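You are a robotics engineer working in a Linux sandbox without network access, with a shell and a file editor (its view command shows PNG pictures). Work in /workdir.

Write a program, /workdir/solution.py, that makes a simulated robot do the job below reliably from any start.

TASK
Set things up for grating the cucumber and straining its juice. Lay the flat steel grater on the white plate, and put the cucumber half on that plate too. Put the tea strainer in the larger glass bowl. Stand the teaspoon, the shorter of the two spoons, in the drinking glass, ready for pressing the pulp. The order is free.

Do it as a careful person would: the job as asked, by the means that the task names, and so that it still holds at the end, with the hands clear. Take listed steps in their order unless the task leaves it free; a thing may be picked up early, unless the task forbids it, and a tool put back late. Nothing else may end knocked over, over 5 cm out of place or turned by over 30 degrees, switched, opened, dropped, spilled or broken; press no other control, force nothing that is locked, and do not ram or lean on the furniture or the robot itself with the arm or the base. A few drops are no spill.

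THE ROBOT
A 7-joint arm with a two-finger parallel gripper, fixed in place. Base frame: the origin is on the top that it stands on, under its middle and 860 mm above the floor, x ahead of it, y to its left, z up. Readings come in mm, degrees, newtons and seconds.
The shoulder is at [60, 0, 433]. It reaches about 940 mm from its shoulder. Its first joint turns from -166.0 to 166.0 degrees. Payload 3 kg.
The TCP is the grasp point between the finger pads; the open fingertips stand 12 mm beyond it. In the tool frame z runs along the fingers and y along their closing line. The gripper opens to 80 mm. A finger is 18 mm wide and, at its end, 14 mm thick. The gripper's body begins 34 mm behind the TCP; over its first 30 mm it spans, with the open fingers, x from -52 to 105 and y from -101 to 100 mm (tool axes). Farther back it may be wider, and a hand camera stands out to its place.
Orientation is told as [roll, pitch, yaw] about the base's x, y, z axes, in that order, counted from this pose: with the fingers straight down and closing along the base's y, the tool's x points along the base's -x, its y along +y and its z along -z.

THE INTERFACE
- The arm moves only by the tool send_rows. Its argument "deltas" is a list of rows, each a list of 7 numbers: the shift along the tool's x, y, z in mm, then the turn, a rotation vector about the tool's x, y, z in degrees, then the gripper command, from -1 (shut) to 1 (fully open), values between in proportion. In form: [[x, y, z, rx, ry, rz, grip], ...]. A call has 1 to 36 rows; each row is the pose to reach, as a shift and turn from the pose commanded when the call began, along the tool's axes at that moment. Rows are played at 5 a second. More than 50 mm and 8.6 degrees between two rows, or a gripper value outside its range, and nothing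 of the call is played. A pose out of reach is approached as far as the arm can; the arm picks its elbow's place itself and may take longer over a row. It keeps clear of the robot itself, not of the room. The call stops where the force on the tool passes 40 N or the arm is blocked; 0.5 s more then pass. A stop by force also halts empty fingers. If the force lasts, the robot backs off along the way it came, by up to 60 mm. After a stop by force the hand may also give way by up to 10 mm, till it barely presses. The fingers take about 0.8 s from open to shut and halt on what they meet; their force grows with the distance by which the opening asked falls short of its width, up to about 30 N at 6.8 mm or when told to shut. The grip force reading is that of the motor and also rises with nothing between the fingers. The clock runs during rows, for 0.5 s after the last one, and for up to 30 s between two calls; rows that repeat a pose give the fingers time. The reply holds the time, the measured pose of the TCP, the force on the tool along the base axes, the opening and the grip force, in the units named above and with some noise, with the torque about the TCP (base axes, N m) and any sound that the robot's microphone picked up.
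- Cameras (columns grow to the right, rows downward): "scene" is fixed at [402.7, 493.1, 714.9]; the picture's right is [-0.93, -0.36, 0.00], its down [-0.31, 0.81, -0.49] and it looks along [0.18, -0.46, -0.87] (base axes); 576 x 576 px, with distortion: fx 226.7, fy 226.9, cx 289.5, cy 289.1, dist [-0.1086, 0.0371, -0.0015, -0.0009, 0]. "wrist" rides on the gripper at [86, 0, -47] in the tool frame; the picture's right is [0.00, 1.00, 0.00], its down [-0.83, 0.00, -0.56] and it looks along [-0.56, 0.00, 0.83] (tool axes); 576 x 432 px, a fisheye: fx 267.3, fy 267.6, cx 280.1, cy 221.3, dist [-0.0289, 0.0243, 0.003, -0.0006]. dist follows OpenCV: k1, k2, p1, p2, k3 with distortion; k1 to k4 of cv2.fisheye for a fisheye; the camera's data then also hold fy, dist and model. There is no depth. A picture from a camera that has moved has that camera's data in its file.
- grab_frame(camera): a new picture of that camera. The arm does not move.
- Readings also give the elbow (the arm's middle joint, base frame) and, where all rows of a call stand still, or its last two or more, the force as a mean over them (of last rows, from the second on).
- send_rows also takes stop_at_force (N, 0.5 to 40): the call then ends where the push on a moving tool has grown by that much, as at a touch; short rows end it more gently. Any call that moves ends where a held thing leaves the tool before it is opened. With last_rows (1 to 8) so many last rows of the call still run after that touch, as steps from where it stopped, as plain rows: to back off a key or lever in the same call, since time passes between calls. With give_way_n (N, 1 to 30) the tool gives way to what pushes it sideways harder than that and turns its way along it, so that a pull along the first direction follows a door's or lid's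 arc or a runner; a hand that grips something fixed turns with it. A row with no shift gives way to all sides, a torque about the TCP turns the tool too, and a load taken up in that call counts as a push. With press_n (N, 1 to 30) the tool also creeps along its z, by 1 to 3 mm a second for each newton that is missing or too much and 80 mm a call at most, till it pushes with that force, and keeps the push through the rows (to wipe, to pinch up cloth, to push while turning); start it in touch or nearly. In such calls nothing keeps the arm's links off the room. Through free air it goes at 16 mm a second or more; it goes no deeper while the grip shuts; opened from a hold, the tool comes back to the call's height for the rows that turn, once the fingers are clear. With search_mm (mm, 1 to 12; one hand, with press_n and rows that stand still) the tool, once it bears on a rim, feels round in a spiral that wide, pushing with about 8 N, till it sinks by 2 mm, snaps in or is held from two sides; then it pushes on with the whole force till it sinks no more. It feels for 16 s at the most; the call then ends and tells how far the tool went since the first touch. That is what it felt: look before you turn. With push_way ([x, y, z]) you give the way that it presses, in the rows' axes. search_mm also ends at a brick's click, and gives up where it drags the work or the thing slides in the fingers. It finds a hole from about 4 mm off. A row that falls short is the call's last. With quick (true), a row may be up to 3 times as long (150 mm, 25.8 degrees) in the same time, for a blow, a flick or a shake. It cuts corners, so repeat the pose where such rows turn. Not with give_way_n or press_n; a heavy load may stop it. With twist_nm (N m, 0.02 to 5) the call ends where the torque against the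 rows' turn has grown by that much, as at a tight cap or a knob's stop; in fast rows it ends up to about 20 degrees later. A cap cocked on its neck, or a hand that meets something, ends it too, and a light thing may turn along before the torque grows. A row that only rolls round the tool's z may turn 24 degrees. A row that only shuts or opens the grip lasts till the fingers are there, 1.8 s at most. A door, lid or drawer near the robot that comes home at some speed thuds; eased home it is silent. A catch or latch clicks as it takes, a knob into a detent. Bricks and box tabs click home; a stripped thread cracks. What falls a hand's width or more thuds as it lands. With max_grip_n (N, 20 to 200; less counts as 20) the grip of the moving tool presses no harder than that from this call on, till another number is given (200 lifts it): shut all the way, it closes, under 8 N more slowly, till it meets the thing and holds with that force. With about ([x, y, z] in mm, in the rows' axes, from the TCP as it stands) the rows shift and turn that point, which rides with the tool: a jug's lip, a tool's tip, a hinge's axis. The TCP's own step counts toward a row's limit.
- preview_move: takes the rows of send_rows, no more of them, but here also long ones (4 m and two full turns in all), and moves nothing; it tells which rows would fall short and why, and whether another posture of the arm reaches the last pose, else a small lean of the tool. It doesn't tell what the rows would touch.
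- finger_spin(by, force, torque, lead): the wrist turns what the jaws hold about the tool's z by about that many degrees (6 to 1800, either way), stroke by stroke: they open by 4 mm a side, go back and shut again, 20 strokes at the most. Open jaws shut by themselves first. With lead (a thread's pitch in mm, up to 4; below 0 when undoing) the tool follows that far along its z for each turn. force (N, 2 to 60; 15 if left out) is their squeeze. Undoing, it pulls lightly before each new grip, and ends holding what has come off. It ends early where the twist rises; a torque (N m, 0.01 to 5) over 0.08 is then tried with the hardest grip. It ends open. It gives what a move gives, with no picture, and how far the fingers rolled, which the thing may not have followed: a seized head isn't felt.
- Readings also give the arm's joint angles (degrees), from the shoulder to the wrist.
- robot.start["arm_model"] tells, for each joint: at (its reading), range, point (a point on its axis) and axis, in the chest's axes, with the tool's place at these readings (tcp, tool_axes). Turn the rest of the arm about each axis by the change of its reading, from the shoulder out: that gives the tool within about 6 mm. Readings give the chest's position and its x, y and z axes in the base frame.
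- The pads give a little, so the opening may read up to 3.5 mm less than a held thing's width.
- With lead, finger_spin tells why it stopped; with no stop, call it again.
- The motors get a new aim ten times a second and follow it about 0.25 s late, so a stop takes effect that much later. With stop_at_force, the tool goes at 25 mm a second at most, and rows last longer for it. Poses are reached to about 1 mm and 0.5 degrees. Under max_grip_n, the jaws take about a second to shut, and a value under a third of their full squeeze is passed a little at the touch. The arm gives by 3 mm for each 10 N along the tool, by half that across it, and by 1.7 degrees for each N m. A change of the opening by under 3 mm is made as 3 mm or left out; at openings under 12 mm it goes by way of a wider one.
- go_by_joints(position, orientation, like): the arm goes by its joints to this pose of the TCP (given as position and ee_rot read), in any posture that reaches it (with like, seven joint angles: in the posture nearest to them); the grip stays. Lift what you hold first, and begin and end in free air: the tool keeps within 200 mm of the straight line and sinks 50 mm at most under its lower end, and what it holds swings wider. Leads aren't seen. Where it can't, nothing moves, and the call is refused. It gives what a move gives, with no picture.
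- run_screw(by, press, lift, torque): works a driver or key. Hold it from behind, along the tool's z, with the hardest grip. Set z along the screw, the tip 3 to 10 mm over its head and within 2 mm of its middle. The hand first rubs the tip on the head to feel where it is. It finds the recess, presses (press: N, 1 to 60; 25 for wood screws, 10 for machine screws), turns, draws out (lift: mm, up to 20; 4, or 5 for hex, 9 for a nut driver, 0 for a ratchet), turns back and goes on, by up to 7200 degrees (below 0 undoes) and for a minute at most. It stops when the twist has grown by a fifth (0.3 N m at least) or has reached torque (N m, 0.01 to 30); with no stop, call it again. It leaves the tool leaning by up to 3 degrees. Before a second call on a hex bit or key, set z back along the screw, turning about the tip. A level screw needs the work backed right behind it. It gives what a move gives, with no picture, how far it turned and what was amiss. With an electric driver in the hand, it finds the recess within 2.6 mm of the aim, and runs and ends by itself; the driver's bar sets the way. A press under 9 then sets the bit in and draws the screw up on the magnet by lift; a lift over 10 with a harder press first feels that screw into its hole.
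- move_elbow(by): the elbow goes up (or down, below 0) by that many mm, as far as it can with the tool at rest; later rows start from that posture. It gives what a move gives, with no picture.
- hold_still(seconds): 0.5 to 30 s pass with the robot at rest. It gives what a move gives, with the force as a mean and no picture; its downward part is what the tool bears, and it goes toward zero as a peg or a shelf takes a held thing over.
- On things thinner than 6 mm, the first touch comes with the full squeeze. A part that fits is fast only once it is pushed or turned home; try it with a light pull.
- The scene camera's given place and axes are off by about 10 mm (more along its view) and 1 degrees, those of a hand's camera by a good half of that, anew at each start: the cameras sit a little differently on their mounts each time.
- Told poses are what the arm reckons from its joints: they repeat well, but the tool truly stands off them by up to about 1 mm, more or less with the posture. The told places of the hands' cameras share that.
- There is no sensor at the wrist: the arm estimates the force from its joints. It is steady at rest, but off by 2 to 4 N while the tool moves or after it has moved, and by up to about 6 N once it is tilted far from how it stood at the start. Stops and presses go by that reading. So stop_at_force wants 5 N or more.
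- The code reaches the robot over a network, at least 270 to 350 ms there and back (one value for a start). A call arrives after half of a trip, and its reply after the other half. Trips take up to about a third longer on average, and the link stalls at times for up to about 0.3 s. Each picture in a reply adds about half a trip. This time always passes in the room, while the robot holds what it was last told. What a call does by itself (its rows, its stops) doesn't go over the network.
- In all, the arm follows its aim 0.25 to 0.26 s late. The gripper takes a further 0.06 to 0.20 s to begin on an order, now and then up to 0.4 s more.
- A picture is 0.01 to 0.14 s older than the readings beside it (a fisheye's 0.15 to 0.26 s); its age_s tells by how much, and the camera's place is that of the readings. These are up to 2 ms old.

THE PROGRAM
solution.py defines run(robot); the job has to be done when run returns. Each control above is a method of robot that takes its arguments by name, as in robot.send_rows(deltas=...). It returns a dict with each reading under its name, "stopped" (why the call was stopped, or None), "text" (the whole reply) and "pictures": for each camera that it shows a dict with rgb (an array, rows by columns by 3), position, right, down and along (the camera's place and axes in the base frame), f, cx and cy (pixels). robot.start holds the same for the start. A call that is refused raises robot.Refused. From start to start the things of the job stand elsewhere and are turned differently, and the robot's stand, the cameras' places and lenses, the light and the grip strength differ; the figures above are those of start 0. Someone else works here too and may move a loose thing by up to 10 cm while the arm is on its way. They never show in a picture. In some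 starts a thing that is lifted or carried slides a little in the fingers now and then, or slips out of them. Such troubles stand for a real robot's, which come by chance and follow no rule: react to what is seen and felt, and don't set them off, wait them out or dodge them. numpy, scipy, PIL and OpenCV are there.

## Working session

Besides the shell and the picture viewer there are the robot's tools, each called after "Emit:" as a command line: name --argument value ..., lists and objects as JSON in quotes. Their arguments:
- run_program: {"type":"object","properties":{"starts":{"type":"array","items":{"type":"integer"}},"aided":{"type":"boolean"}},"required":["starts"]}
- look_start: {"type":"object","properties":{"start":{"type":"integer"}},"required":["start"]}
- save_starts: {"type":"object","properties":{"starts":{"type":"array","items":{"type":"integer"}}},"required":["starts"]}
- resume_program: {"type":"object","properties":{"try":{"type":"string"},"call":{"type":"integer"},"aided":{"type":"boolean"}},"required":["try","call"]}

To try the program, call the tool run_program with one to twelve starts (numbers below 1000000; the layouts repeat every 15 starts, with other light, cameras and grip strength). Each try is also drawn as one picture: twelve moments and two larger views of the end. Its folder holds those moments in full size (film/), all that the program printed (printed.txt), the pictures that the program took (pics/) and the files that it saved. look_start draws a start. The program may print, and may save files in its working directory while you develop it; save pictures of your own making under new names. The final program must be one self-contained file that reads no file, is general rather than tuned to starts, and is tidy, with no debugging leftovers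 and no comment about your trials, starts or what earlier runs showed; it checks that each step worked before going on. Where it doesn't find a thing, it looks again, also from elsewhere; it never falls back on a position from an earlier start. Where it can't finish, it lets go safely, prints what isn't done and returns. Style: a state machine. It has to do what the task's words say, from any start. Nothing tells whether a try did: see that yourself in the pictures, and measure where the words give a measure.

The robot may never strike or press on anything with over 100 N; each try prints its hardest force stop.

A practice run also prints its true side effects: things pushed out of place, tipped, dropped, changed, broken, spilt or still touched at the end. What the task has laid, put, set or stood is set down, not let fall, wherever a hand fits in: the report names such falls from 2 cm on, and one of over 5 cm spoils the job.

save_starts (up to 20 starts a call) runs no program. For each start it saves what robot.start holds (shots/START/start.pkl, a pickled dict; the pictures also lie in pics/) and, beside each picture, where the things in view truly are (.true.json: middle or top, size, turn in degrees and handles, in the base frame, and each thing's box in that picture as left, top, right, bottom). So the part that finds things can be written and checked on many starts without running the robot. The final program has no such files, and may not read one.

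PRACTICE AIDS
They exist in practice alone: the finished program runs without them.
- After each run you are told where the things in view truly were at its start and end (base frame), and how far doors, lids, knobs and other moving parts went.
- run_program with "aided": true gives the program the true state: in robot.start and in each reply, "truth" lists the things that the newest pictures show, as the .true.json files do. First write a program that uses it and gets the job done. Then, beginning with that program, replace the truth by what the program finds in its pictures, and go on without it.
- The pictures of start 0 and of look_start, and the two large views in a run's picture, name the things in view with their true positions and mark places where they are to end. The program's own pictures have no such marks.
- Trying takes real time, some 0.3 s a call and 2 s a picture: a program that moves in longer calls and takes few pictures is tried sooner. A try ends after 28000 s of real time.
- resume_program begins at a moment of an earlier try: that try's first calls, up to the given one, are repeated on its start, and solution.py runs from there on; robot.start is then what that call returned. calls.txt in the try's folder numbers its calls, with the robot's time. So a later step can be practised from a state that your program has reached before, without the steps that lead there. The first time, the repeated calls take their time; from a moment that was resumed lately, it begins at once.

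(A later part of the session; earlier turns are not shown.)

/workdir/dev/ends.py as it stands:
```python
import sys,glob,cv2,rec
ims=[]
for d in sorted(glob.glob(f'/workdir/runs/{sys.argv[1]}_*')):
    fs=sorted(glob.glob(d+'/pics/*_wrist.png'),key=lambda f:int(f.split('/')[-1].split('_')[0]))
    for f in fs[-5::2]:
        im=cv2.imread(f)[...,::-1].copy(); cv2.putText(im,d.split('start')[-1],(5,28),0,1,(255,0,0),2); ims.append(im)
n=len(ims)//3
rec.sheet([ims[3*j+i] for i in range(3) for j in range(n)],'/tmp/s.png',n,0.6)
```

View /tmp/s.png

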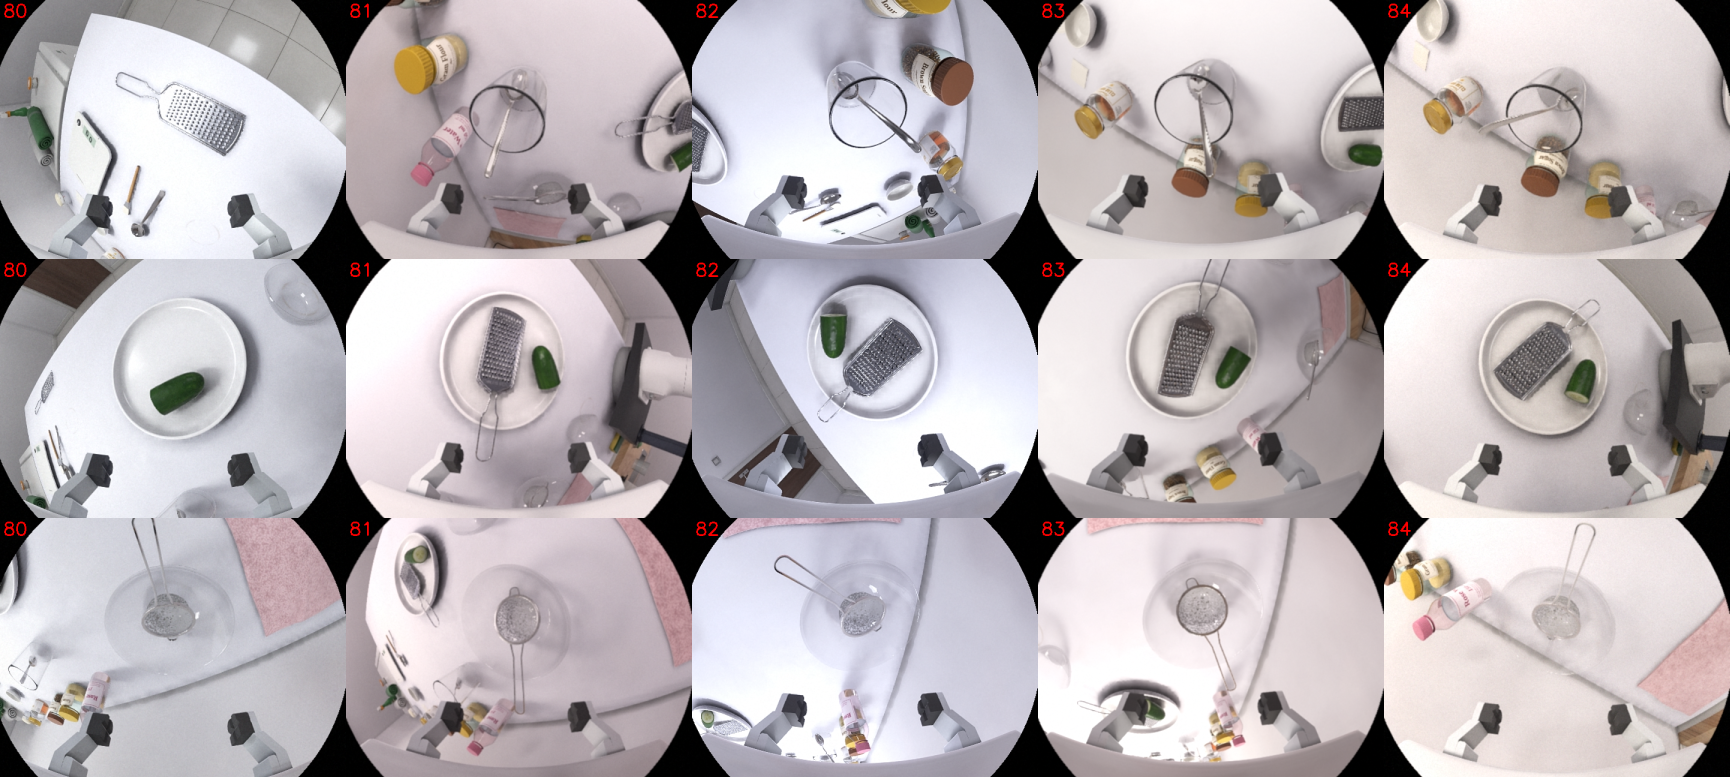

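Emit:
run_program --starts '[115,86,87,88,89]'

```text
start 115: the program ran to its end; ended at 511 s after 248 calls; force stops 0; side effects: none; picture: runs/042_start115/film.png
truly, at the start (base frame, mm): grater middle [-32.0, -473.0, 2.0], turned 1.0 degrees; plate middle [271.0, -56.0, 11.0], turned 12.0 degrees; cucumber half middle [-82.0, -229.0, 19.0], turned 73.0 degrees; tea strainer middle [78.0, 272.0, 24.0], turned 9.0 degrees; large glass bowl middle [563.0, 161.0, 35.0], turned -156.0 degrees; teaspoon middle [280.0, -346.0, 7.0], turned 74.0 degrees; tumbler middle [413.0, -343.0, 46.0], turned 64.0 degrees; spoon middle [260.0, -464.0, 9.0], turned 3.0 degrees; lid middle [600.0, -459.0, 93.0], turned -80.0 degrees; mask brush middle [240.0, -525.0, 4.0], turned 8.0 degrees; lid middle [615.0, -264.0, 86.0], turned -96.0 degrees; honey jar middle [600.0, -459.0, 48.0], turned -80.0 degrees; dip dish middle [480.0, -569.0, 15.0], turned -90.0 degrees; brown sugar jar middle [615.0, -264.0, 45.0], turned -96.0 degrees; lid middle [605.0, -149.0, 86.0], turned -96.0 degrees; gram flour jar middle [605.0, -149.0, 45.0], turned -96.0 degrees
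truly, at the end (base frame, mm): grater middle [322.0, -58.0, 19.0], turned 60.0 degrees; plate middle [271.0, -56.0, 11.0], turned 12.0 degrees; cucumber half middle [245.0, -100.0, 25.0], turned -179.0 degrees; tea strainer middle [539.0, 127.0, 57.0], turned 58.0 degrees; large glass bowl middle [562.0, 160.0, 35.0], turned -158.0 degrees; teaspoon middle [405.0, -332.0, 67.0], turned -65.0 degrees; tumbler middle [413.0, -343.0, 46.0], turned 64.0 degrees; lid middle [600.0, -29.0, 144.0], turned -82.0 degrees; small glass bowl middle [240.0, 171.0, 24.0], turned -90.0 degrees; rose water bottle middle [600.0, -29.0, 74.0], turned -82.0 degrees; lid middle [605.0, -149.0, 86.0], turned -96.0 degrees; gram flour jar middle [605.0, -149.0, 45.0], turned -96.0 degrees
truly, parts that move: kitchen scale tare button slides from 0 (shut) to 2 (open) mm: -0 at the start, -0 to -0 on the way, -0 at the end; dial turns from 0 (shut) to 355 (open) degrees: 0 at the start, 0 to 0 on the way, 0 at the end; kettle switch turns from 0 (shut) to 14 (open) degrees: 0 at the start, 0 to 0 on the way, 0 at the end
Done: lay the grater on the plate
Done: put the cucumber half on the plate
Done: put the tea strainer in the larger bowl
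Done: stand the teaspoon in the glass

start 86: the program ran to its end; ended at 604 s after 291 calls; force stops 0; side effects: none; picture: runs/042_start86/film.png
truly, at the start (base frame, mm): grater middle [842.0, -41.0, 2.0], turned -99.0 degrees; plate middle [520.0, 169.0, 11.0], turned -2.0 degrees; cucumber half middle [462.0, -24.0, 19.0], turned 30.0 degrees; tea strainer middle [264.0, -41.0, 24.0], turned 131.0 degrees; large glass bowl middle [191.0, 505.0, 35.0], turned -99.0 degrees; teaspoon middle [772.0, 156.0, 7.0], turned 70.0 degrees; tumbler middle [673.0, 400.0, 46.0], turned -17.0 degrees; small glass bowl middle [250.0, 157.0, 24.0], turned 0.0 degrees
truly, at the end (base frame, mm): grater middle [480.0, 135.0, 19.0], turned -75.0 degrees; plate middle [520.0, 169.0, 11.0], turned -2.0 degrees; cucumber half middle [510.0, 223.0, 25.0], turned 41.0 degrees; tea strainer middle [219.0, 537.0, 58.0], turned -130.0 degrees; large glass bowl middle [191.0, 505.0, 35.0], turned -99.0 degrees; teaspoon middle [684.0, 406.0, 67.0], turned -148.0 degrees; tumbler middle [673.0, 400.0, 46.0], turned -17.0 degrees; small glass bowl middle [250.0, 157.0, 24.0], turned 0.0 degrees; rice flour jar middle [48.0, 536.0, 617.0], turned 12.0 degrees; oats jar middle [155.0, 568.0, 617.0], turned 58.0 degrees; face cloth middle [-34.0, 452.0, 3.0], its own corners [[-155.0, 315.0, 4.0], [94.0, 328.0, 3.0], [83.0, 580.0, 4.0], [-166.0, 567.0, 4.0]], 100% lying open; lid middle [450.0, 517.0, 144.0], turned 8.0 degrees; green clay jar middle [232.0, 591.0, 617.0], turned -15.0 degrees; coffee jar middle [342.0, 544.0, 617.0], turned 27.0 degrees; lid middle [155.0, 568.0, 659.0], turned 58.0 degrees; turmeric jar middle [-30.0, 578.0, 617.0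], turned -34.0 degrees
truly, parts that move: kitchen scale tare button slides from 0 (shut) to 2 (open) mm: -0 at the start, -0 to -0 on the way, -0 at the end; kettle switch turns from 0 (shut) to 14 (open) degrees: 0 at the start, 0 to 0 on the way, 0 at the end
LIFT: the grater has slipped out
CARRY: the grater has slipped out
The tea strainer has slid in the fingers.
LIFT: the teaspoon has slipped out
Done: lay the grater on the plate
Done: put the cucumber half on the plate
Done: put the tea strainer in the larger bowl
Done: stand the teaspoon in the glass

start 87: the program ran to its end; ended at 544 s after 269 calls; force stops 0; side effects: none; picture: runs/042_start87/film.png
truly, at the start (base frame, mm): grater middle [667.0, -131.0, 2.0], turned -131.0 degrees; plate middle [476.0, 208.0, 11.0], turned 13.0 degrees; cucumber half middle [429.0, -136.0, 19.0], turned 160.0 degrees; tea strainer middle [215.0, -26.0, 24.0], turned 68.0 degrees; large glass bowl middle [271.0, 445.0, 35.0], turned -10.0 degrees; teaspoon middle [850.0, -52.0, 7.0], turned -95.0 degrees; tumbler middle [846.0, 368.0, 46.0], turned -34.0 degrees; lid middle [424.0, 500.0, 144.0], turned 8.0 degrees; coffee jar middle [292.0, 494.0, 617.0], turned 27.0 degrees; clay mask jar middle [540.0, 506.0, 595.0], turned 2.0 degrees; lid middle [390.0, 506.0, 645.0], turned -10.0 degrees; lid middle [540.0, 506.0, 618.0], turned 2.0 degrees; lid middle [292.0, 494.0, 659.0], turned 27.0 degrees; rose water bottle middle [424.0, 500.0, 74.0], turned 8.0 degrees; lid middle [544.0, 505.0, 86.0], turned -6.0 degrees; green clay jar middle [182.0, 541.0, 617.0], turned -15.0 degrees
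truly, at the end (base frame, mm): grater middle [433.0, 185.0, 18.0], turned -90.0 degrees; plate middle [476.0, 208.0, 11.0], turned 13.0 degrees; cucumber half middle [484.0, 260.0, 25.0], turned 168.0 degrees; tea strainer middle [256.0, 482.0, 57.0], turned -70.0 degrees; large glass bowl middle [271.0, 445.0, 35.0], turned -10.0 degrees; teaspoon middle [848.0, 381.0, 68.0], turned -97.0 degrees; tumbler middle [846.0, 368.0, 46.0], turned -34.0 degrees; lid middle [424.0, 500.0, 144.0], turned 8.0 degrees; small glass bowl middle [224.0, 140.0, 24.0], turned 0.0 degrees; coffee jar middle [292.0, 494.0, 617.0], turned 27.0 degrees; rose water bottle middle [424.0, 500.0, 74.0], turned 8.0 degrees; oil dropper bottle middle [390.0, 506.0, 610.0], turned -10.0 degrees; lid middle [390.0, 506.0, 645.0], turned -10.0 degrees; oil dropper bottle middle [450.0, 506.0, 610.0], turned -4.0 degrees; face cloth middle [-84.0, 402.0, 3.0], its own corners [[-205.0, 265.0, 4.0], [44.0, 278.0, 3.0], [33.0, 530.0, 4.0], [-216.0, 517.0, 4.0]], 100% lying open
truly, parts that move: kitchen scale tare button slides from 0 (shut) to 2 (open) mm: -0 at the start, -0 to -0 on the way, -0 at the end; kettle switch turns from 0 (shut) to 14 (open) degrees: 0 at the start, 0 to 0 on the way, 0 at the end
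Done: lay the grater on the plate
Done: put the cucumber half on the plate
Done: put the tea strainer in the larger bowl
Done: stand the teaspoon in the glass

start 88: the program ran to its end; ended at 383 s after 197 calls; force stops 0; side effects: none; picture: runs/042_start88/film.png
truly, at the start (base frame, mm): grater middle [786.0, -73.0, 2.0], turned -98.0 degrees; plate middle [557.0, 124.0, 11.0], turned -90.0 degrees; cucumber half middle [393.0, -74.0, 19.0], turned 100.0 degrees; tea strainer middle [328.0, 81.0, 24.0], turned -178.0 degrees; large glass bowl middle [263.0, 600.0, 35.0], turned 123.0 degrees; teaspoon middle [768.0, 159.0, 7.0], turned -22.0 degrees; tumbler middle [625.0, 430.0, 46.0], turned 36.0 degrees; oats jar middle [155.0, 618.0, 617.0], turned 58.0 degrees; coffee jar middle [342.0, 594.0, 617.0], turned 27.0 degrees; green clay jar middle [232.0, 641.0, 617.0], turned -15.0 degrees; rice flour jar middle [48.0, 586.0, 617.0], turned 12.0 degrees; lid middle [155.0, 618.0, 659.0], turned 58.0 degrees; lid middle [450.0, 576.0, 144.0], turned 8.0 degrees; lid middle [342.0, 594.0, 659.0], turned 27.0 degrees; lid middle [232.0, 641.0, 659.0], turned -15.0 degrees; oil dropper bottle middle [440.0, 606.0, 610.0], turned -10.0 degrees
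truly, at the end (base frame, mm): grater middle [505.0, 148.0, 19.0], turned -90.0 degrees; plate middle [557.0, 124.0, 11.0], turned -90.0 degrees; cucumber half middle [570.0, 71.0, 25.0], turned -170.0 degrees; tea strainer middle [291.0, 568.0, 57.0], turned 131.0 degrees; large glass bowl middle [265.0, 599.0, 35.0], turned 124.0 degrees; teaspoon middle [614.0, 436.0, 67.0], turned -30.0 degrees; tumbler middle [625.0, 430.0, 46.0], turned 36.0 degrees; small glass bowl middle [250.0, 216.0, 24.0], turned 0.0 degrees; rice flour jar middle [48.0, 586.0, 617.0], turned 12.0 degrees; oats jar middle [155.0, 618.0, 617.0], turned 58.0 degrees; face cloth middle [-34.0, 502.0, 3.0], its own corners [[-155.0, 365.0, 4.0], [94.0, 378.0, 3.0], [83.0, 630.0, 4.0], [-166.0, 617.0, 4.0]], 100% lying open; lid middle [450.0, 576.0, 144.0], turned 8.0 degrees; sponge middle [-120.0, 230.0, 16.0]; coffee jar middle [342.0, 594.0, 617.0], turned 27.0 degrees; green clay jar middle [232.0, 641.0, 617.0], turned -15.0 degrees
truly, parts that move: kitchen scale tare button slides from 0 (shut) to 2 (open) mm: -0 at the start, -0 to -0 on the way, -0 at the end; kettle switch turns from 0 (shut) to 14 (open) degrees: 0 at the start, 0 to 0 on the way, 0 at the end
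Done: lay the grater on the plate
Done: put the cucumber half on the plate
Done: put the tea strainer in the larger bowl
Done: stand the teaspoon in the glass

start 89: the program ran to its end; ended at 437 s after 224 calls; force stops 0; side effects: none; picture: runs/042_start89/film.png
truly, at the start (base frame, mm): grater middle [926.0, -57.0, 2.0], turned 81.0 degrees; plate middle [626.0, 180.0, 11.0], turned 0.0 degrees; cucumber half middle [620.0, -10.0, 19.0], turned -26.0 degrees; tea strainer middle [268.0, 31.0, 24.0], turned 63.0 degrees; large glass bowl middle [369.0, 442.0, 35.0], turned 50.0 degrees; teaspoon middle [795.0, 239.0, 7.0], turned 107.0 degrees; tumbler middle [760.0, 493.0, 46.0], turned 150.0 degrees; small glass bowl middle [326.0, 240.0, 24.0], turned 0.0 degrees
truly, at the end (base frame, mm): grater middle [669.0, 159.0, 18.0], turned 90.0 degrees; plate middle [626.0, 180.0, 11.0], turned 0.0 degrees; cucumber half middle [620.0, 236.0, 25.0], turned 10.0 degrees; tea strainer middle [349.0, 410.0, 57.0], turned 61.0 degrees; large glass bowl middle [369.0, 442.0, 35.0], turned 50.0 degrees; teaspoon middle [764.0, 505.0, 67.0], turned -113.0 degrees; tumbler middle [760.0, 493.0, 46.0], turned 150.0 degrees; small glass bowl middle [326.0, 240.0, 24.0], turned 0.0 degrees
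truly, parts that move: kitchen scale tare button slides from 0 (shut) to 2 (open) mm: -0 at the start, -0 to -0 on the way, -0 at the end; kettle switch turns from 0 (shut) to 14 (open) degrees: 0 at the start, 0 to 0 on the way, 0 at the end
APPROACH: the tea strainer does not show where it was
The teaspoon has slid in the fingers.
Done: lay the grater on the plate
Done: put the cucumber half on the plate
Done: put the tea strainer in the larger bowl
Done: stand the teaspoon in the glass
```

```bash
cd /workdir/dev; python ends.py 042
```

```text
(no output)
```

View /tmp/s.png

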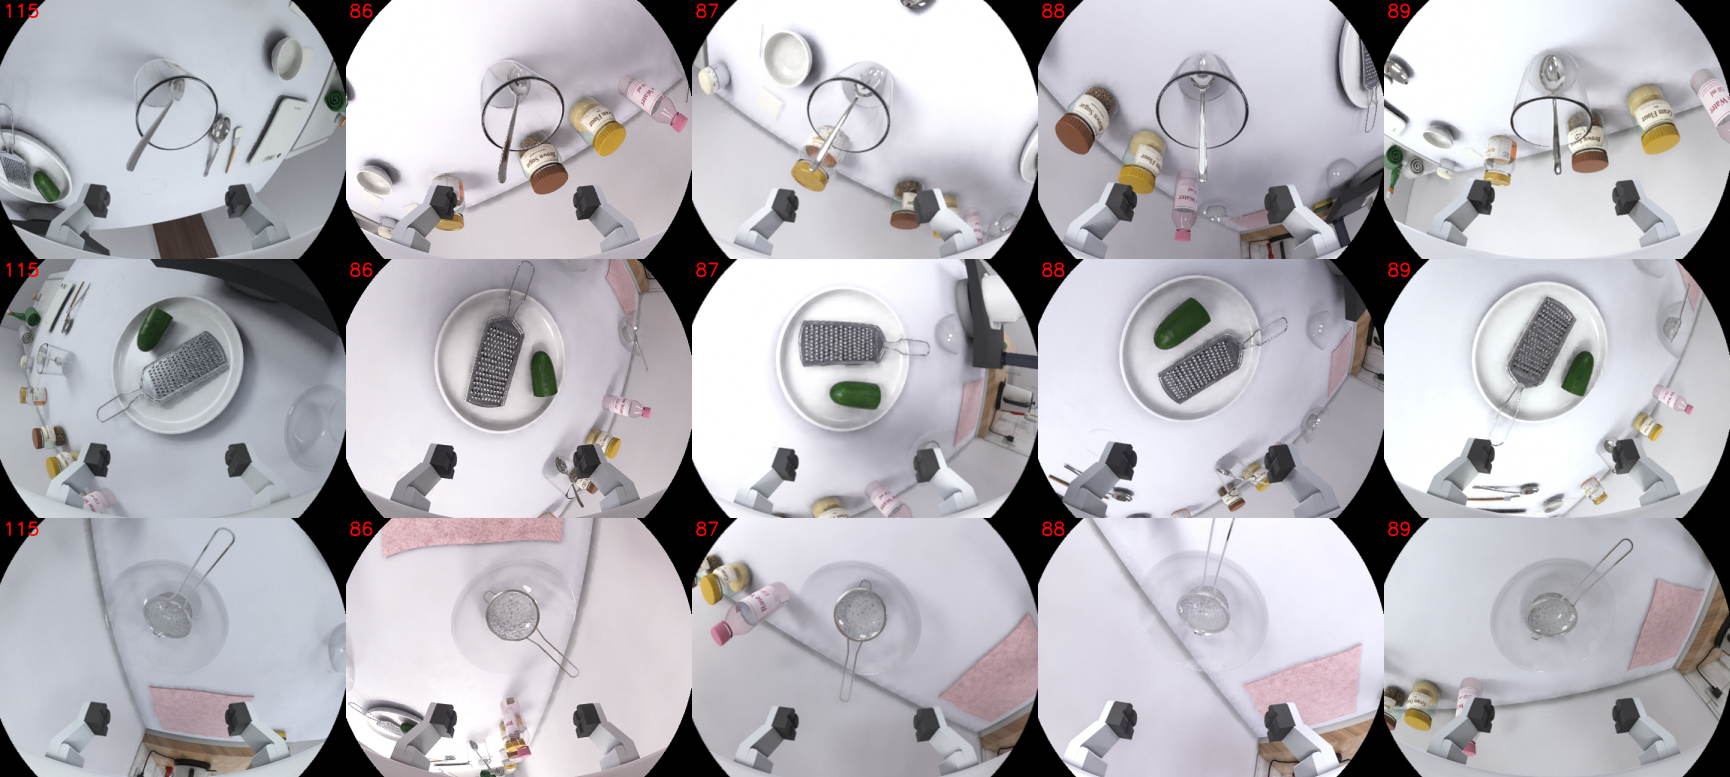

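Emit:
run_program --starts '[500010,500011,500012,500013,500014]'

```text
start 500010: the program ran to its end; ended at 427 s after 225 calls; force stops 0; side effects: none; picture: runs/043_start500010/film.png
truly, at the start (base frame, mm): grater middle [730.0, 50.0, 2.0], turned -9.0 degrees; plate middle [462.0, 289.0, 11.0], turned -168.0 degrees; cucumber half middle [565.0, -62.0, 19.0], turned -127.0 degrees; tea strainer middle [421.0, 100.0, 24.0], turned -177.0 degrees; large glass bowl middle [203.0, 461.0, 35.0], turned -5.0 degrees; teaspoon middle [823.0, 24.0, 7.0], turned -89.0 degrees; tumbler middle [780.0, 324.0, 46.0], turned -42.0 degrees; small glass bowl middle [250.0, 202.0, 24.0], turned 0.0 degrees; coffee jar middle [342.0, 594.0, 617.0], turned 27.0 degrees; rose water bottle middle [450.0, 562.0, 74.0], turned 8.0 degrees; face cloth middle [-34.0, 502.0, 3.0], its own corners [[-155.0, 365.0, 4.0], [94.0, 378.0, 3.0], [83.0, 630.0, 4.0], [-166.0, 617.0, 4.0]], 100% lying open; oil dropper bottle middle [440.0, 606.0, 610.0], turned -10.0 degrees
truly, at the end (base frame, mm): grater middle [502.0, 262.0, 18.0], turned 29.0 degrees; plate middle [462.0, 289.0, 11.0], turned -168.0 degrees; cucumber half middle [406.0, 260.0, 25.0], turned -100.0 degrees; tea strainer middle [209.0, 501.0, 57.0], turned -100.0 degrees; large glass bowl middle [203.0, 461.0, 35.0], turned -5.0 degrees; teaspoon middle [791.0, 331.0, 67.0], turned -148.0 degrees; tumbler middle [780.0, 324.0, 46.0], turned -42.0 degrees; small glass bowl middle [250.0, 202.0, 24.0], turned 0.0 degrees; face cloth middle [-34.0, 502.0, 3.0], its own corners [[-155.0, 365.0, 4.0], [94.0, 378.0, 3.0], [83.0, 630.0, 4.0], [-166.0, 617.0, 4.0]], 100% lying open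; sponge middle [-120.0, 230.0, 16.0]; lid middle [450.0, 562.0, 144.0], turned 8.0 degrees; coffee jar middle [342.0, 594.0, 617.0], turned 27.0 degrees
truly, parts that move: kitchen scale tare button slides from 0 (shut) to 2 (open) mm: -0 at the start, -0 to -0 on the way, -0 at the end; kettle switch turns from 0 (shut) to 14 (open) degrees: 0 at the start, 0 to 0 on the way, 0 at the end
DESCEND: the grater does not show where it was
Done: lay the grater on the plate
Done: put the cucumber half on the plate
Done: put the tea strainer in the larger bowl
Done: stand the teaspoon in the glass

start 500011: the program ran to its end; ended at 429 s after 226 calls; force stops 0; side effects: none; picture: runs/043_start500011/film.png
truly, at the start (base frame, mm): grater middle [863.0, 36.0, 2.0], turned 73.0 degrees; plate middle [419.0, 326.0, 11.0], turned 91.0 degrees; cucumber half middle [501.0, 125.0, 19.0], turned -79.0 degrees; tea strainer middle [412.0, -62.0, 24.0], turned 1.0 degrees; large glass bowl middle [193.0, 463.0, 35.0], turned -98.0 degrees; teaspoon middle [734.0, 236.0, 7.0], turned 108.0 degrees; tumbler middle [616.0, 393.0, 46.0], turned -129.0 degrees
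truly, at the end (base frame, mm): grater middle [432.0, 379.0, 19.0], turned 135.0 degrees; plate middle [419.0, 326.0, 11.0], turned 91.0 degrees; cucumber half middle [441.0, 279.0, 25.0], turned 29.0 degrees; tea strainer middle [178.0, 425.0, 57.0], turned 70.0 degrees; large glass bowl middle [193.0, 463.0, 35.0], turned -98.0 degrees; teaspoon middle [627.0, 399.0, 67.0], turned -152.0 degrees; tumbler middle [616.0, 393.0, 46.0], turned -129.0 degrees; small glass bowl middle [200.0, 266.0, 24.0], turned 0.0 degrees; lid middle [400.0, 626.0, 144.0], turned 8.0 degrees; face cloth middle [-84.0, 502.0, 3.0], its own corners [[-205.0, 365.0, 4.0], [44.0, 378.0, 3.0], [33.0, 630.0, 4.0], [-216.0, 617.0, 4.0]], 100% lying open
truly, parts that move: kitchen scale tare button slides from 0 (shut) to 2 (open) mm: -0 at the start, -0 to -0 on the way, -0 at the end; kettle switch turns from 0 (shut) to 14 (open) degrees: 0 at the start, 0 to 0 on the way, 0 at the end
DESCEND: the grater does not show where it was
The teaspoon has slid in the fingers.
Done: lay the grater on the plate
Done: put the cucumber half on the plate
Done: put the tea strainer in the larger bowl
Done: stand the teaspoon in the glass

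start 500012: the program ran to its end; ended at 498 s after 234 calls; force stops 0; side effects: none; picture: runs/043_start500012/film.png
truly, at the start (base frame, mm): grater middle [446.0, -456.0, 2.0], turned -40.0 degrees; plate middle [375.0, -210.0, 11.0], turned -48.0 degrees; cucumber half middle [289.0, -394.0, 19.0], turned -165.0 degrees; tea strainer middle [119.0, -194.0, 24.0], turned -148.0 degrees; large glass bowl middle [384.0, 155.0, 35.0], turned -33.0 degrees; teaspoon middle [593.0, -571.0, 7.0], turned -17.0 degrees; tumbler middle [581.0, -142.0, 46.0], turned 2.0 degrees; clay mask jar middle [740.0, 47.0, 595.0], turned -43.0 degrees
truly, at the end (base frame, mm): grater middle [346.0, -250.0, 18.0], turned -60.0 degrees; plate middle [375.0, -210.0, 11.0], turned -48.0 degrees; cucumber half middle [363.0, -153.0, 25.0], turned -168.0 degrees; tea strainer middle [340.0, 155.0, 58.0], turned -8.0 degrees; large glass bowl middle [384.0, 155.0, 35.0], turned -34.0 degrees; teaspoon middle [574.0, -131.0, 67.0], turned -61.0 degrees; tumbler middle [581.0, -142.0, 46.0], turned 2.0 degrees; lid middle [619.0, 124.0, 144.0], turned -37.0 degrees; oats jar middle [441.0, 363.0, 617.0], turned 13.0 degrees; coffee jar middle [556.0, 214.0, 617.0], turned -18.0 degrees; green clay jar middle [511.0, 325.0, 617.0], turned -60.0 degrees; small glass bowl middle [223.0, 11.0, 24.0], turned -45.0 degrees; rice flour jar middle [342.0, 416.0, 617.0], turned -33.0 degrees; rose water bottle middle [619.0, 124.0, 74.0], turned -37.0 degrees; lid middle [441.0, 363.0, 659.0], turned 13.0 degrees; lid middle [556.0, 214.0, 659.0], turned -18.0 degrees
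truly, parts that move: kettle switch turns from 0 (shut) to 14 (open) degrees: 0 at the start, 0 to 0 on the way, 0 at the end; kettle lid turns from 0 (shut) to 82 (open) degrees: -0 at the start, -0 to -0 on the way, -0 at the end; kitchen scale tare button slides from 0 (shut) to 2 (open) mm: -0 at the start, -0 to -0 on the way, -0 at the end
Done: lay the grater on the plate
Done: put the cucumber half on the plate
Done: put the tea strainer in the larger bowl
Done: stand the teaspoon in the glass

start 500013: the program ran to its end; ended at 377 s after 198 calls; force stops 0; side effects: none; picture: runs/043_start500013/film.png
truly, at the start (base frame, mm): grater middle [859.0, -102.0, 2.0], turned 87.0 degrees; plate middle [498.0, 227.0, 11.0], turned -73.0 degrees; cucumber half middle [559.0, -41.0, 19.0], turned -135.0 degrees; tea strainer middle [334.0, -39.0, 24.0], turned -51.0 degrees; large glass bowl middle [236.0, 454.0, 35.0], turned -104.0 degrees; teaspoon middle [706.0, 106.0, 7.0], turned 99.0 degrees; tumbler middle [703.0, 396.0, 46.0], turned -104.0 degrees; green clay jar middle [232.0, 591.0, 617.0], turned -15.0 degrees; coffee jar middle [342.0, 544.0, 617.0], turned 27.0 degrees; lid middle [48.0, 536.0, 659.0], turned 12.0 degrees; lid middle [232.0, 591.0, 659.0], turned -15.0 degrees; lid middle [342.0, 544.0, 659.0], turned 27.0 degrees; oil dropper bottle middle [440.0, 556.0, 610.0], turned -10.0 degrees; lid middle [450.0, 515.0, 144.0], turned 8.0 degrees; lid middle [440.0, 556.0, 645.0], turned -10.0 degrees; small glass bowl middle [250.0, 155.0, 24.0], turned 0.0 degrees
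truly, at the end (base frame, mm): grater middle [542.0, 251.0, 18.0], turned 90.0 degrees; plate middle [498.0, 227.0, 11.0], turned -73.0 degrees; cucumber half middle [484.0, 175.0, 25.0], turned -159.0 degrees; tea strainer middle [206.0, 429.0, 57.0], turned 40.0 degrees; large glass bowl middle [236.0, 454.0, 35.0], turned -105.0 degrees; teaspoon middle [714.0, 402.0, 67.0], turned -152.0 degrees; tumbler middle [703.0, 396.0, 46.0], turned -104.0 degrees; small glass bowl middle [250.0, 155.0, 24.0], turned 0.0 degrees; lid middle [450.0, 515.0, 144.0], turned 8.0 degrees; coffee jar middle [342.0, 544.0, 617.0], turned 27.0 degrees; face cloth middle [-34.0, 452.0, 3.0], its own corners [[-155.0, 315.0, 4.0], [94.0, 328.0, 3.0], [83.0, 580.0, 4.0], [-166.0, 567.0, 4.0]], 100% lying open; rose water bottle middle [450.0, 515.0, 74.0], turned 8.0 degrees; lid middle [342.0, 544.0, 659.0], turned 27.0 degrees; oil dropper bottle middle [440.0, 556.0, 610.0], turned -10.0 degrees
truly, parts that move: kitchen scale tare button slides from 0 (shut) to 2 (open) mm: -0 at the start, -0 to -0 on the way, -0 at the end; kettle switch turns from 0 (shut) to 14 (open) degrees: 0 at the start, 0 to 0 on the way, 0 at the end; kettle lid turns from 0 (shut) to 82 (open) degrees: -0 at the start, -0 to -0 on the way, -0 at the end
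Done: lay the grater on the plate
Done: put the cucumber half on the plate
Done: put the tea strainer in the larger bowl
Done: stand the teaspoon in the glass

start 500014: the program ran to its end; ended at 408 s after 206 calls; force stops 0; side effects: none; picture: runs/043_start500014/film.png
truly, at the start (base frame, mm): grater middle [539.0, -511.0, 2.0], turned -95.0 degrees; plate middle [455.0, -105.0, 11.0], turned 50.0 degrees; cucumber half middle [222.0, -332.0, 19.0], turned 66.0 degrees; tea strainer middle [343.0, -278.0, 24.0], turned -30.0 degrees; large glass bowl middle [519.0, 217.0, 35.0], turned 52.0 degrees; teaspoon middle [603.0, -260.0, 7.0], turned 111.0 degrees; tumbler middle [868.0, -214.0, 46.0], turned 70.0 degrees; coffee jar middle [591.0, 178.0, 617.0], turned -18.0 degrees; green clay jar middle [546.0, 289.0, 617.0], turned -60.0 degrees; rice flour jar middle [377.0, 381.0, 617.0], turned -33.0 degrees; lid middle [476.0, 328.0, 659.0], turned 13.0 degrees; lid middle [591.0, 178.0, 659.0], turned -18.0 degrees; lid middle [546.0, 289.0, 659.0], turned -60.0 degrees; oil dropper bottle middle [669.0, 118.0, 610.0], turned -55.0 degrees; lid middle [377.0, 381.0, 659.0], turned -33.0 degrees; lid middle [688.0, 123.0, 144.0], turned -37.0 degrees
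truly, at the end (base frame, mm): grater middle [412.0, -139.0, 19.0], turned -75.0 degrees; plate middle [455.0, -105.0, 11.0], turned 50.0 degrees; cucumber half middle [446.0, -49.0, 25.0], turned -170.0 degrees; tea strainer middle [525.0, 255.0, 57.0], turned -99.0 degrees; large glass bowl middle [519.0, 217.0, 35.0], turned 52.0 degrees; teaspoon middle [880.0, -215.0, 67.0], turned 178.0 degrees; tumbler middle [868.0, -214.0, 46.0], turned 70.0 degrees; small glass bowl middle [292.0, 9.0, 24.0], turned -45.0 degrees; lid middle [688.0, 123.0, 144.0], turned -37.0 degrees; oats jar middle [476.0, 328.0, 617.0], turned 13.0 degrees; coffee jar middle [591.0, 178.0, 617.0], turned -18.0 degrees; green clay jar middle [546.0, 289.0, 617.0], turned -60.0 degrees; rice flour jar middle [377.0, 381.0, 617.0], turned -33.0 degrees; rose water bottle middle [688.0, 123.0, 74.0], turned -37.0 degrees; lid middle [476.0, 328.0, 659.0], turned 13.0 degrees; lid middle [591.0, 178.0, 659.0], turned -18.0 degrees
truly, parts that move: kettle switch turns from 0 (shut) to 14 (open) degrees: 0 at the start, 0 to 0 on the way, 0 at the end; kettle lid turns from 0 (shut) to 82 (open) degrees: -0 at the start, -0 to -0 on the way, -0 at the end; kitchen scale tare button slides from 0 (shut) to 2 (open) mm: -0 at the start, -0 to -0 on the way, -0 at the end
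Done: lay the grater on the plate
Done: put the cucumber half on the plate
Done: put the tea strainer in the larger bowl
Done: stand the teaspoon in the glass
```

Emit:
run_program --starts '[500015,500016,500017,500018,500019]'

```text
start 500015: the program ran to its end; ended at 543 s after 258 calls; force stops 0; side effects: none; picture: runs/044_start500015/film.png
truly, at the start (base frame, mm): grater middle [17.0, -874.0, 2.0], turned 6.0 degrees; plate middle [191.0, -466.0, 11.0], turned -14.0 degrees; cucumber half middle [-5.0, -688.0, 19.0], turned -115.0 degrees; tea strainer middle [0.0, -200.0, 24.0], turned 0.0 degrees; large glass bowl middle [494.0, -222.0, 35.0], turned -35.0 degrees; teaspoon middle [172.0, -748.0, 7.0], turned -135.0 degrees; tumbler middle [418.0, -532.0, 46.0], turned 96.0 degrees; lid middle [568.0, -450.0, 144.0], turned -82.0 degrees; small glass bowl middle [208.0, -250.0, 24.0], turned -90.0 degrees; rose water bottle middle [568.0, -450.0, 74.0], turned -82.0 degrees; lid middle [573.0, -570.0, 86.0], turned -96.0 degrees; gram flour jar middle [573.0, -570.0, 45.0], turned -96.0 degrees
truly, at the end (base frame, mm): grater middle [143.0, -449.0, 19.0], turned -135.0 degrees; plate middle [191.0, -466.0, 11.0], turned -14.0 degrees; cucumber half middle [231.0, -429.0, 25.0], turned -21.0 degrees; tea strainer middle [454.0, -208.0, 58.0], turned -20.0 degrees; large glass bowl middle [494.0, -222.0, 35.0], turned -35.0 degrees; teaspoon middle [424.0, -521.0, 67.0], turned -120.0 degrees; tumbler middle [418.0, -532.0, 46.0], turned 96.0 degrees; small glass bowl middle [208.0, -250.0, 24.0], turned -90.0 degrees; lid middle [568.0, -450.0, 144.0], turned -82.0 degrees; face cloth middle [502.0, 33.0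, 3.0], its own corners [[365.0, 155.0, 4.0], [378.0, -94.0, 3.0], [630.0, -83.0, 4.0], [617.0, 166.0, 4.0]], 100% lying open; sponge middle [230.0, 120.0, 16.0]; rose water bottle middle [568.0, -450.0, 74.0], turned -82.0 degrees
truly, parts that move: kettle lid turns from 0 (shut) to 82 (open) degrees: -0 at the start, -0 to -0 on the way, -0 at the end; kettle switch turns from 0 (shut) to 14 (open) degrees: 0 at the start, 0 to 0 on the way, 0 at the end; top sink unit drawer slides from 0 (shut) to 475 (open) mm: 0 at the start, 0 to 0 on the way, 0 at the end; kitchen scale tare button slides from 0 (shut) to 2 (open) mm: -0 at the start, -0 to -0 on the way, -0 at the end
DESCEND: the teaspoon does not show where it was
Done: lay the grater on the plate
Done: put the cucumber half on the plate
Done: put the tea strainer in the larger bowl
Done: stand the teaspoon in the glass

start 500016: the program ran to its end; ended at 497 s after 258 calls; force stops 0; side effects: none; picture: runs/044_start500016/film.png
truly, at the start (base frame, mm): grater middle [711.0, 24.0, 2.0], turned 160.0 degrees; plate middle [444.0, 209.0, 11.0], turned 155.0 degrees; cucumber half middle [585.0, -41.0, 19.0], turned 0.0 degrees; tea strainer middle [317.0, -42.0, 24.0], turned 132.0 degrees; large glass bowl middle [239.0, 455.0, 35.0], turned 176.0 degrees; teaspoon middle [775.0, 271.0, 7.0], turned 84.0 degrees; tumbler middle [458.0, 514.0, 46.0], turned 58.0 degrees; small glass bowl middle [200.0, 261.0, 24.0], turned 0.0 degrees
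truly, at the end (base frame, mm): grater middle [438.0, 261.0, 19.0], turned -149.0 degrees; plate middle [444.0, 209.0, 11.0], turned 155.0 degrees; cucumber half middle [397.0, 171.0, 25.0], turned -22.0 degrees; tea strainer middle [254.0, 494.0, 58.0], turned -110.0 degrees; large glass bowl middle [239.0, 455.0, 35.0], turned 176.0 degrees; teaspoon middle [447.0, 520.0, 67.0], turned -30.0 degrees; tumbler middle [458.0, 514.0, 46.0], turned 58.0 degrees; small glass bowl middle [200.0, 261.0, 24.0], turned 0.0 degrees; oats jar middle [105.0, 618.0, 617.0], turned 58.0 degrees; rice flour jar middle [-2.0, 586.0, 617.0], turned 12.0 degrees; coffee jar middle [292.0, 594.0, 617.0], turned 27.0 degrees; lid middle [400.0, 621.0, 144.0], turned 8.0 degrees; face cloth middle [-84.0, 502.0, 3.0], its own corners [[-205.0, 365.0, 4.0], [44.0, 378.0, 3.0], [33.0, 630.0, 4.0], [-216.0, 617.0, 4.0]], 100% lying open; green clay jar middle [182.0, 641.0, 617.0], turned -15.0 degrees; sponge middle [-170.0, 230.0, 16.0]
truly, parts that move: kitchen scale tare button slides from 0 (shut) to 2 (open) mm: -0 at the start, -0 to -0 on the way, -0 at the end; kettle switch turns from 0 (shut) to 14 (open) degrees: 0 at the start, 0 to 0 on the way, 0 at the end
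The grater has slid in the fingers.
The grater has turned in the fingers.
CARRY: the grater has slipped out
DESCEND: the tea strainer does not show where it was
The tea strainer has slid in the fingers.
Done: lay the grater on the plate
Done: put the cucumber half on the plate
Done: put the tea strainer in the larger bowl
Done: stand the teaspoon in the glass

start 500017: the program ran to its end; ended at 376 s after 199 calls; force stops 0; side effects: none; picture: runs/044_start500017/film.png
truly, at the start (base frame, mm): grater middle [700.0, -16.0, 2.0], turned 0.0 degrees; plate middle [500.0, 142.0, 11.0], turned 0.0 degrees; cucumber half middle [421.0, -30.0, 19.0], turned 22.0 degrees; tea strainer middle [324.0, 99.0, 24.0], turned -83.0 degrees; large glass bowl middle [172.0, 568.0, 35.0], turned -167.0 degrees; teaspoon middle [828.0, 2.0, 7.0], turned 83.0 degrees; tumbler middle [615.0, 467.0, 46.0], turned 72.0 degrees; coffee jar middle [292.0, 594.0, 617.0], turned 27.0 degrees; lid middle [400.0, 562.0, 144.0], turned 8.0 degrees; oil dropper bottle middle [390.0, 606.0, 610.0], turned -10.0 degrees; oil dropper bottle middle [450.0, 606.0, 610.0], turned -4.0 degrees; lid middle [390.0, 606.0, 645.0], turned -10.0 degrees; rose water bottle middle [400.0, 562.0, 74.0], turned 8.0 degrees; lid middle [450.0, 606.0, 645.0], turned -4.0 degrees; lid middle [182.0, 641.0, 659.0], turned -15.0 degrees; clay mask jar middle [540.0, 606.0, 595.0], turned 2.0 degrees
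truly, at the end (base frame, mm): grater middle [531.0, 102.0, 19.0], turned 14.0 degrees; plate middle [500.0, 142.0, 11.0], turned 0.0 degrees; cucumber half middle [450.0, 121.0, 25.0], turned 140.0 degrees; tea strainer middle [139.0, 548.0, 57.0], turned 30.0 degrees; large glass bowl middle [172.0, 568.0, 35.0], turned -167.0 degrees; teaspoon middle [625.0, 474.0, 67.0], turned -151.0 degrees; tumbler middle [615.0, 467.0, 46.0], turned 72.0 degrees; small glass bowl middle [200.0, 202.0, 24.0], turned 0.0 degrees; lid middle [400.0, 562.0, 144.0], turned 8.0 degrees; oats jar middle [105.0, 618.0, 617.0], turned 58.0 degrees; face cloth middle [-84.0, 502.0, 3.0], its own corners [[-205.0, 365.0, 4.0], [44.0, 378.0, 3.0], [33.0, 630.0, 4.0], [-216.0, 617.0, 4.0]], 100% lying open; coffee jar middle [292.0, 594.0, 617.0], turned 27.0 degrees; green clay jar middle [182.0, 641.0, 617.0], turned -15.0 degrees; sponge middle [-170.0, 230.0, 16.0]; rose water bottle middle [400.0, 562.0, 74.0], turned 8.0 degrees
truly, parts that move: kitchen scale tare button slides from 0 (shut) to 2 (open) mm: -0 at the start, -0 to -0 on the way, -0 at the end; kettle switch turns from 0 (shut) to 14 (open) degrees: 0 at the start, 0 to 0 on the way, 0 at the end
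Done: lay the grater on the plate
Done: put the cucumber half on the plate
Done: put the tea strainer in the larger bowl
Done: stand the teaspoon in the glass

start 500018: the program ran to its end; ended at 614 s after 298 calls; force stops 0; side effects: none; picture: runs/044_start500018/film.png
truly, at the start (base frame, mm): grater middle [875.0, -39.0, 2.0], turned -35.0 degrees; plate middle [557.0, 322.0, 11.0], turned -151.0 degrees; cucumber half middle [655.0, -117.0, 19.0], turned 119.0 degrees; tea strainer middle [231.0, -54.0, 24.0], turned -167.0 degrees; large glass bowl middle [272.0, 482.0, 35.0], turned -152.0 degrees; teaspoon middle [851.0, 197.0, 7.0], turned 176.0 degrees; tumbler middle [820.0, 437.0, 46.0], turned 33.0 degrees; rice flour jar middle [98.0, 536.0, 617.0], turned 12.0 degrees; green clay jar middle [282.0, 591.0, 617.0], turned -15.0 degrees; coffee jar middle [392.0, 544.0, 617.0], turned 27.0 degrees; lid middle [98.0, 536.0, 659.0], turned 12.0 degrees; lid middle [282.0, 591.0, 659.0], turned -15.0 degrees; lid middle [392.0, 544.0, 659.0], turned 27.0 degrees; turmeric jar middle [20.0, 578.0, 617.0], turned -34.0 degrees; oil dropper bottle middle [490.0, 556.0, 610.0], turned -10.0 degrees; lid middle [490.0, 556.0, 645.0], turned -10.0 degrees
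truly, at the end (base frame, mm): grater middle [554.0, 274.0, 18.0], turned -31.0 degrees; plate middle [557.0, 322.0, 11.0], turned -151.0 degrees; cucumber half middle [514.0, 358.0, 25.0], turned -130.0 degrees; tea strainer middle [299.0, 498.0, 56.0], turned -150.0 degrees; large glass bowl middle [272.0, 482.0, 35.0], turned -152.0 degrees; tumbler middle [820.0, 437.0, 46.0], turned 33.0 degrees; small glass bowl middle [337.0, 190.0, 24.0], turned 0.0 degrees; rice flour jar middle [98.0, 536.0, 617.0], turned 12.0 degrees; oats jar middle [205.0, 568.0, 617.0], turned 58.0 degrees; face cloth middle [16.0, 452.0, 3.0], its own corners [[-105.0, 315.0, 4.0], [144.0, 328.0, 3.0], [133.0, 580.0, 4.0], [-116.0, 567.0, 4.0]], 100% lying open; green clay jar middle [282.0, 591.0, 617.0], turned -15.0 degrees; lid middle [98.0, 536.0, 659.0], turned 12.0 degrees; coffee jar middle [392.0, 544.0, 617.0], turned 27.0 degrees; sponge middle [-70.0, 180.0, 16.0]; lid middle [205.0, 568.0, 659.0], turned 58.0 degrees; lid middle [282.0, 591.0, 659.0], turned -15.0 degrees
truly, parts that move: kitchen scale tare button slides from 0 (shut) to 2 (open) mm: -0 at the start, -0 to -0 on the way, -0 at the end; kettle switch turns from 0 (shut) to 14 (open) degrees: 0 at the start, 0 to 0 on the way, 0 at the end
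LIFT: the teaspoon has slipped out
The teaspoon has turned in the fingers.
Done: lay the grater on the plate
Done: put the cucumber half on the plate
Done: put the tea strainer in the larger bowl
Done: stand the teaspoon in the glass

start 500019: the program ran to its end; ended at 457 s after 236 calls; force stops 0; side effects: none; picture: runs/044_start500019/film.png
truly, at the start (base frame, mm): grater middle [690.0, 94.0, 2.0], turned -30.0 degrees; plate middle [423.0, 226.0, 11.0], turned -166.0 degrees; cucumber half middle [547.0, 14.0, 19.0], turned 121.0 degrees; tea strainer middle [368.0, -84.0, 24.0], turned -84.0 degrees; large glass bowl middle [252.0, 531.0, 35.0], turned -68.0 degrees; teaspoon middle [699.0, 309.0, 7.0], turned -38.0 degrees; tumbler middle [676.0, 472.0, 46.0], turned 58.0 degrees; lid middle [400.0, 570.0, 144.0], turned 8.0 degrees; oil dropper bottle middle [450.0, 556.0, 610.0], turned -4.0 degrees; oil dropper bottle middle [390.0, 556.0, 610.0], turned -10.0 degrees; clay mask jar middle [540.0, 556.0, 595.0], turned 2.0 degrees; coffee jar middle [292.0, 544.0, 617.0], turned 27.0 degrees; lid middle [520.0, 575.0, 86.0], turned -6.0 degrees; lid middle [540.0, 556.0, 618.0], turned 2.0 degrees; lid middle [450.0, 556.0, 645.0], turned -4.0 degrees; rose water bottle middle [400.0, 570.0, 74.0], turned 8.0 degrees
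truly, at the end (base frame, mm): grater middle [431.0, 176.0, 19.0], turned -16.0 degrees; plate middle [423.0, 226.0, 11.0], turned -166.0 degrees; cucumber half middle [366.0, 226.0, 25.0], turned 90.0 degrees; tea strainer middle [237.0, 493.0, 57.0], turned 69.0 degrees; large glass bowl middle [251.0, 530.0, 35.0], turned -69.0 degrees; teaspoon middle [689.0, 481.0, 67.0], turned -147.0 degrees; tumbler middle [678.0, 474.0, 46.0], turned 62.0 degrees; small glass bowl middle [200.0, 210.0, 24.0], turned 0.0 degrees; lid middle [400.0, 570.0, 144.0], turned 8.0 degrees; coffee jar middle [292.0, 544.0, 617.0], turned 27.0 degrees; rose water bottle middle [400.0, 570.0, 74.0], turned 8.0 degrees; oil dropper bottle middle [390.0, 556.0, 610.0], turned -10.0 degrees; lid middle [292.0, 544.0, 659.0], turned 27.0 degrees; face cloth middle [-84.0, 452.0, 3.0], its own corners [[-205.0, 315.0, 4.0], [44.0, 328.0, 3.0], [33.0, 580.0, 4.0], [-216.0, 567.0, 4.0]], 100% lying open
truly, parts that move: kitchen scale tare button slides from 0 (shut) to 2 (open) mm: -0 at the start, -0 to -0 on the way, -0 at the end; kettle switch turns from 0 (shut) to 14 (open) degrees: 0 at the start, 0 to 0 on the way, 0 at the end
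LIFT: the grater has slipped out
The teaspoon has slid in the fingers.
Done: lay the grater on the plate
Done: put the cucumber half on the plate
Done: put the tea strainer in the larger bowl
Done: stand the teaspoon in the glass
```

```bash
cd /workdir/dev; python ends.py 043; cp /tmp/s.png /tmp/s43.png; python ends.py 044
```

```text
(no output)
```

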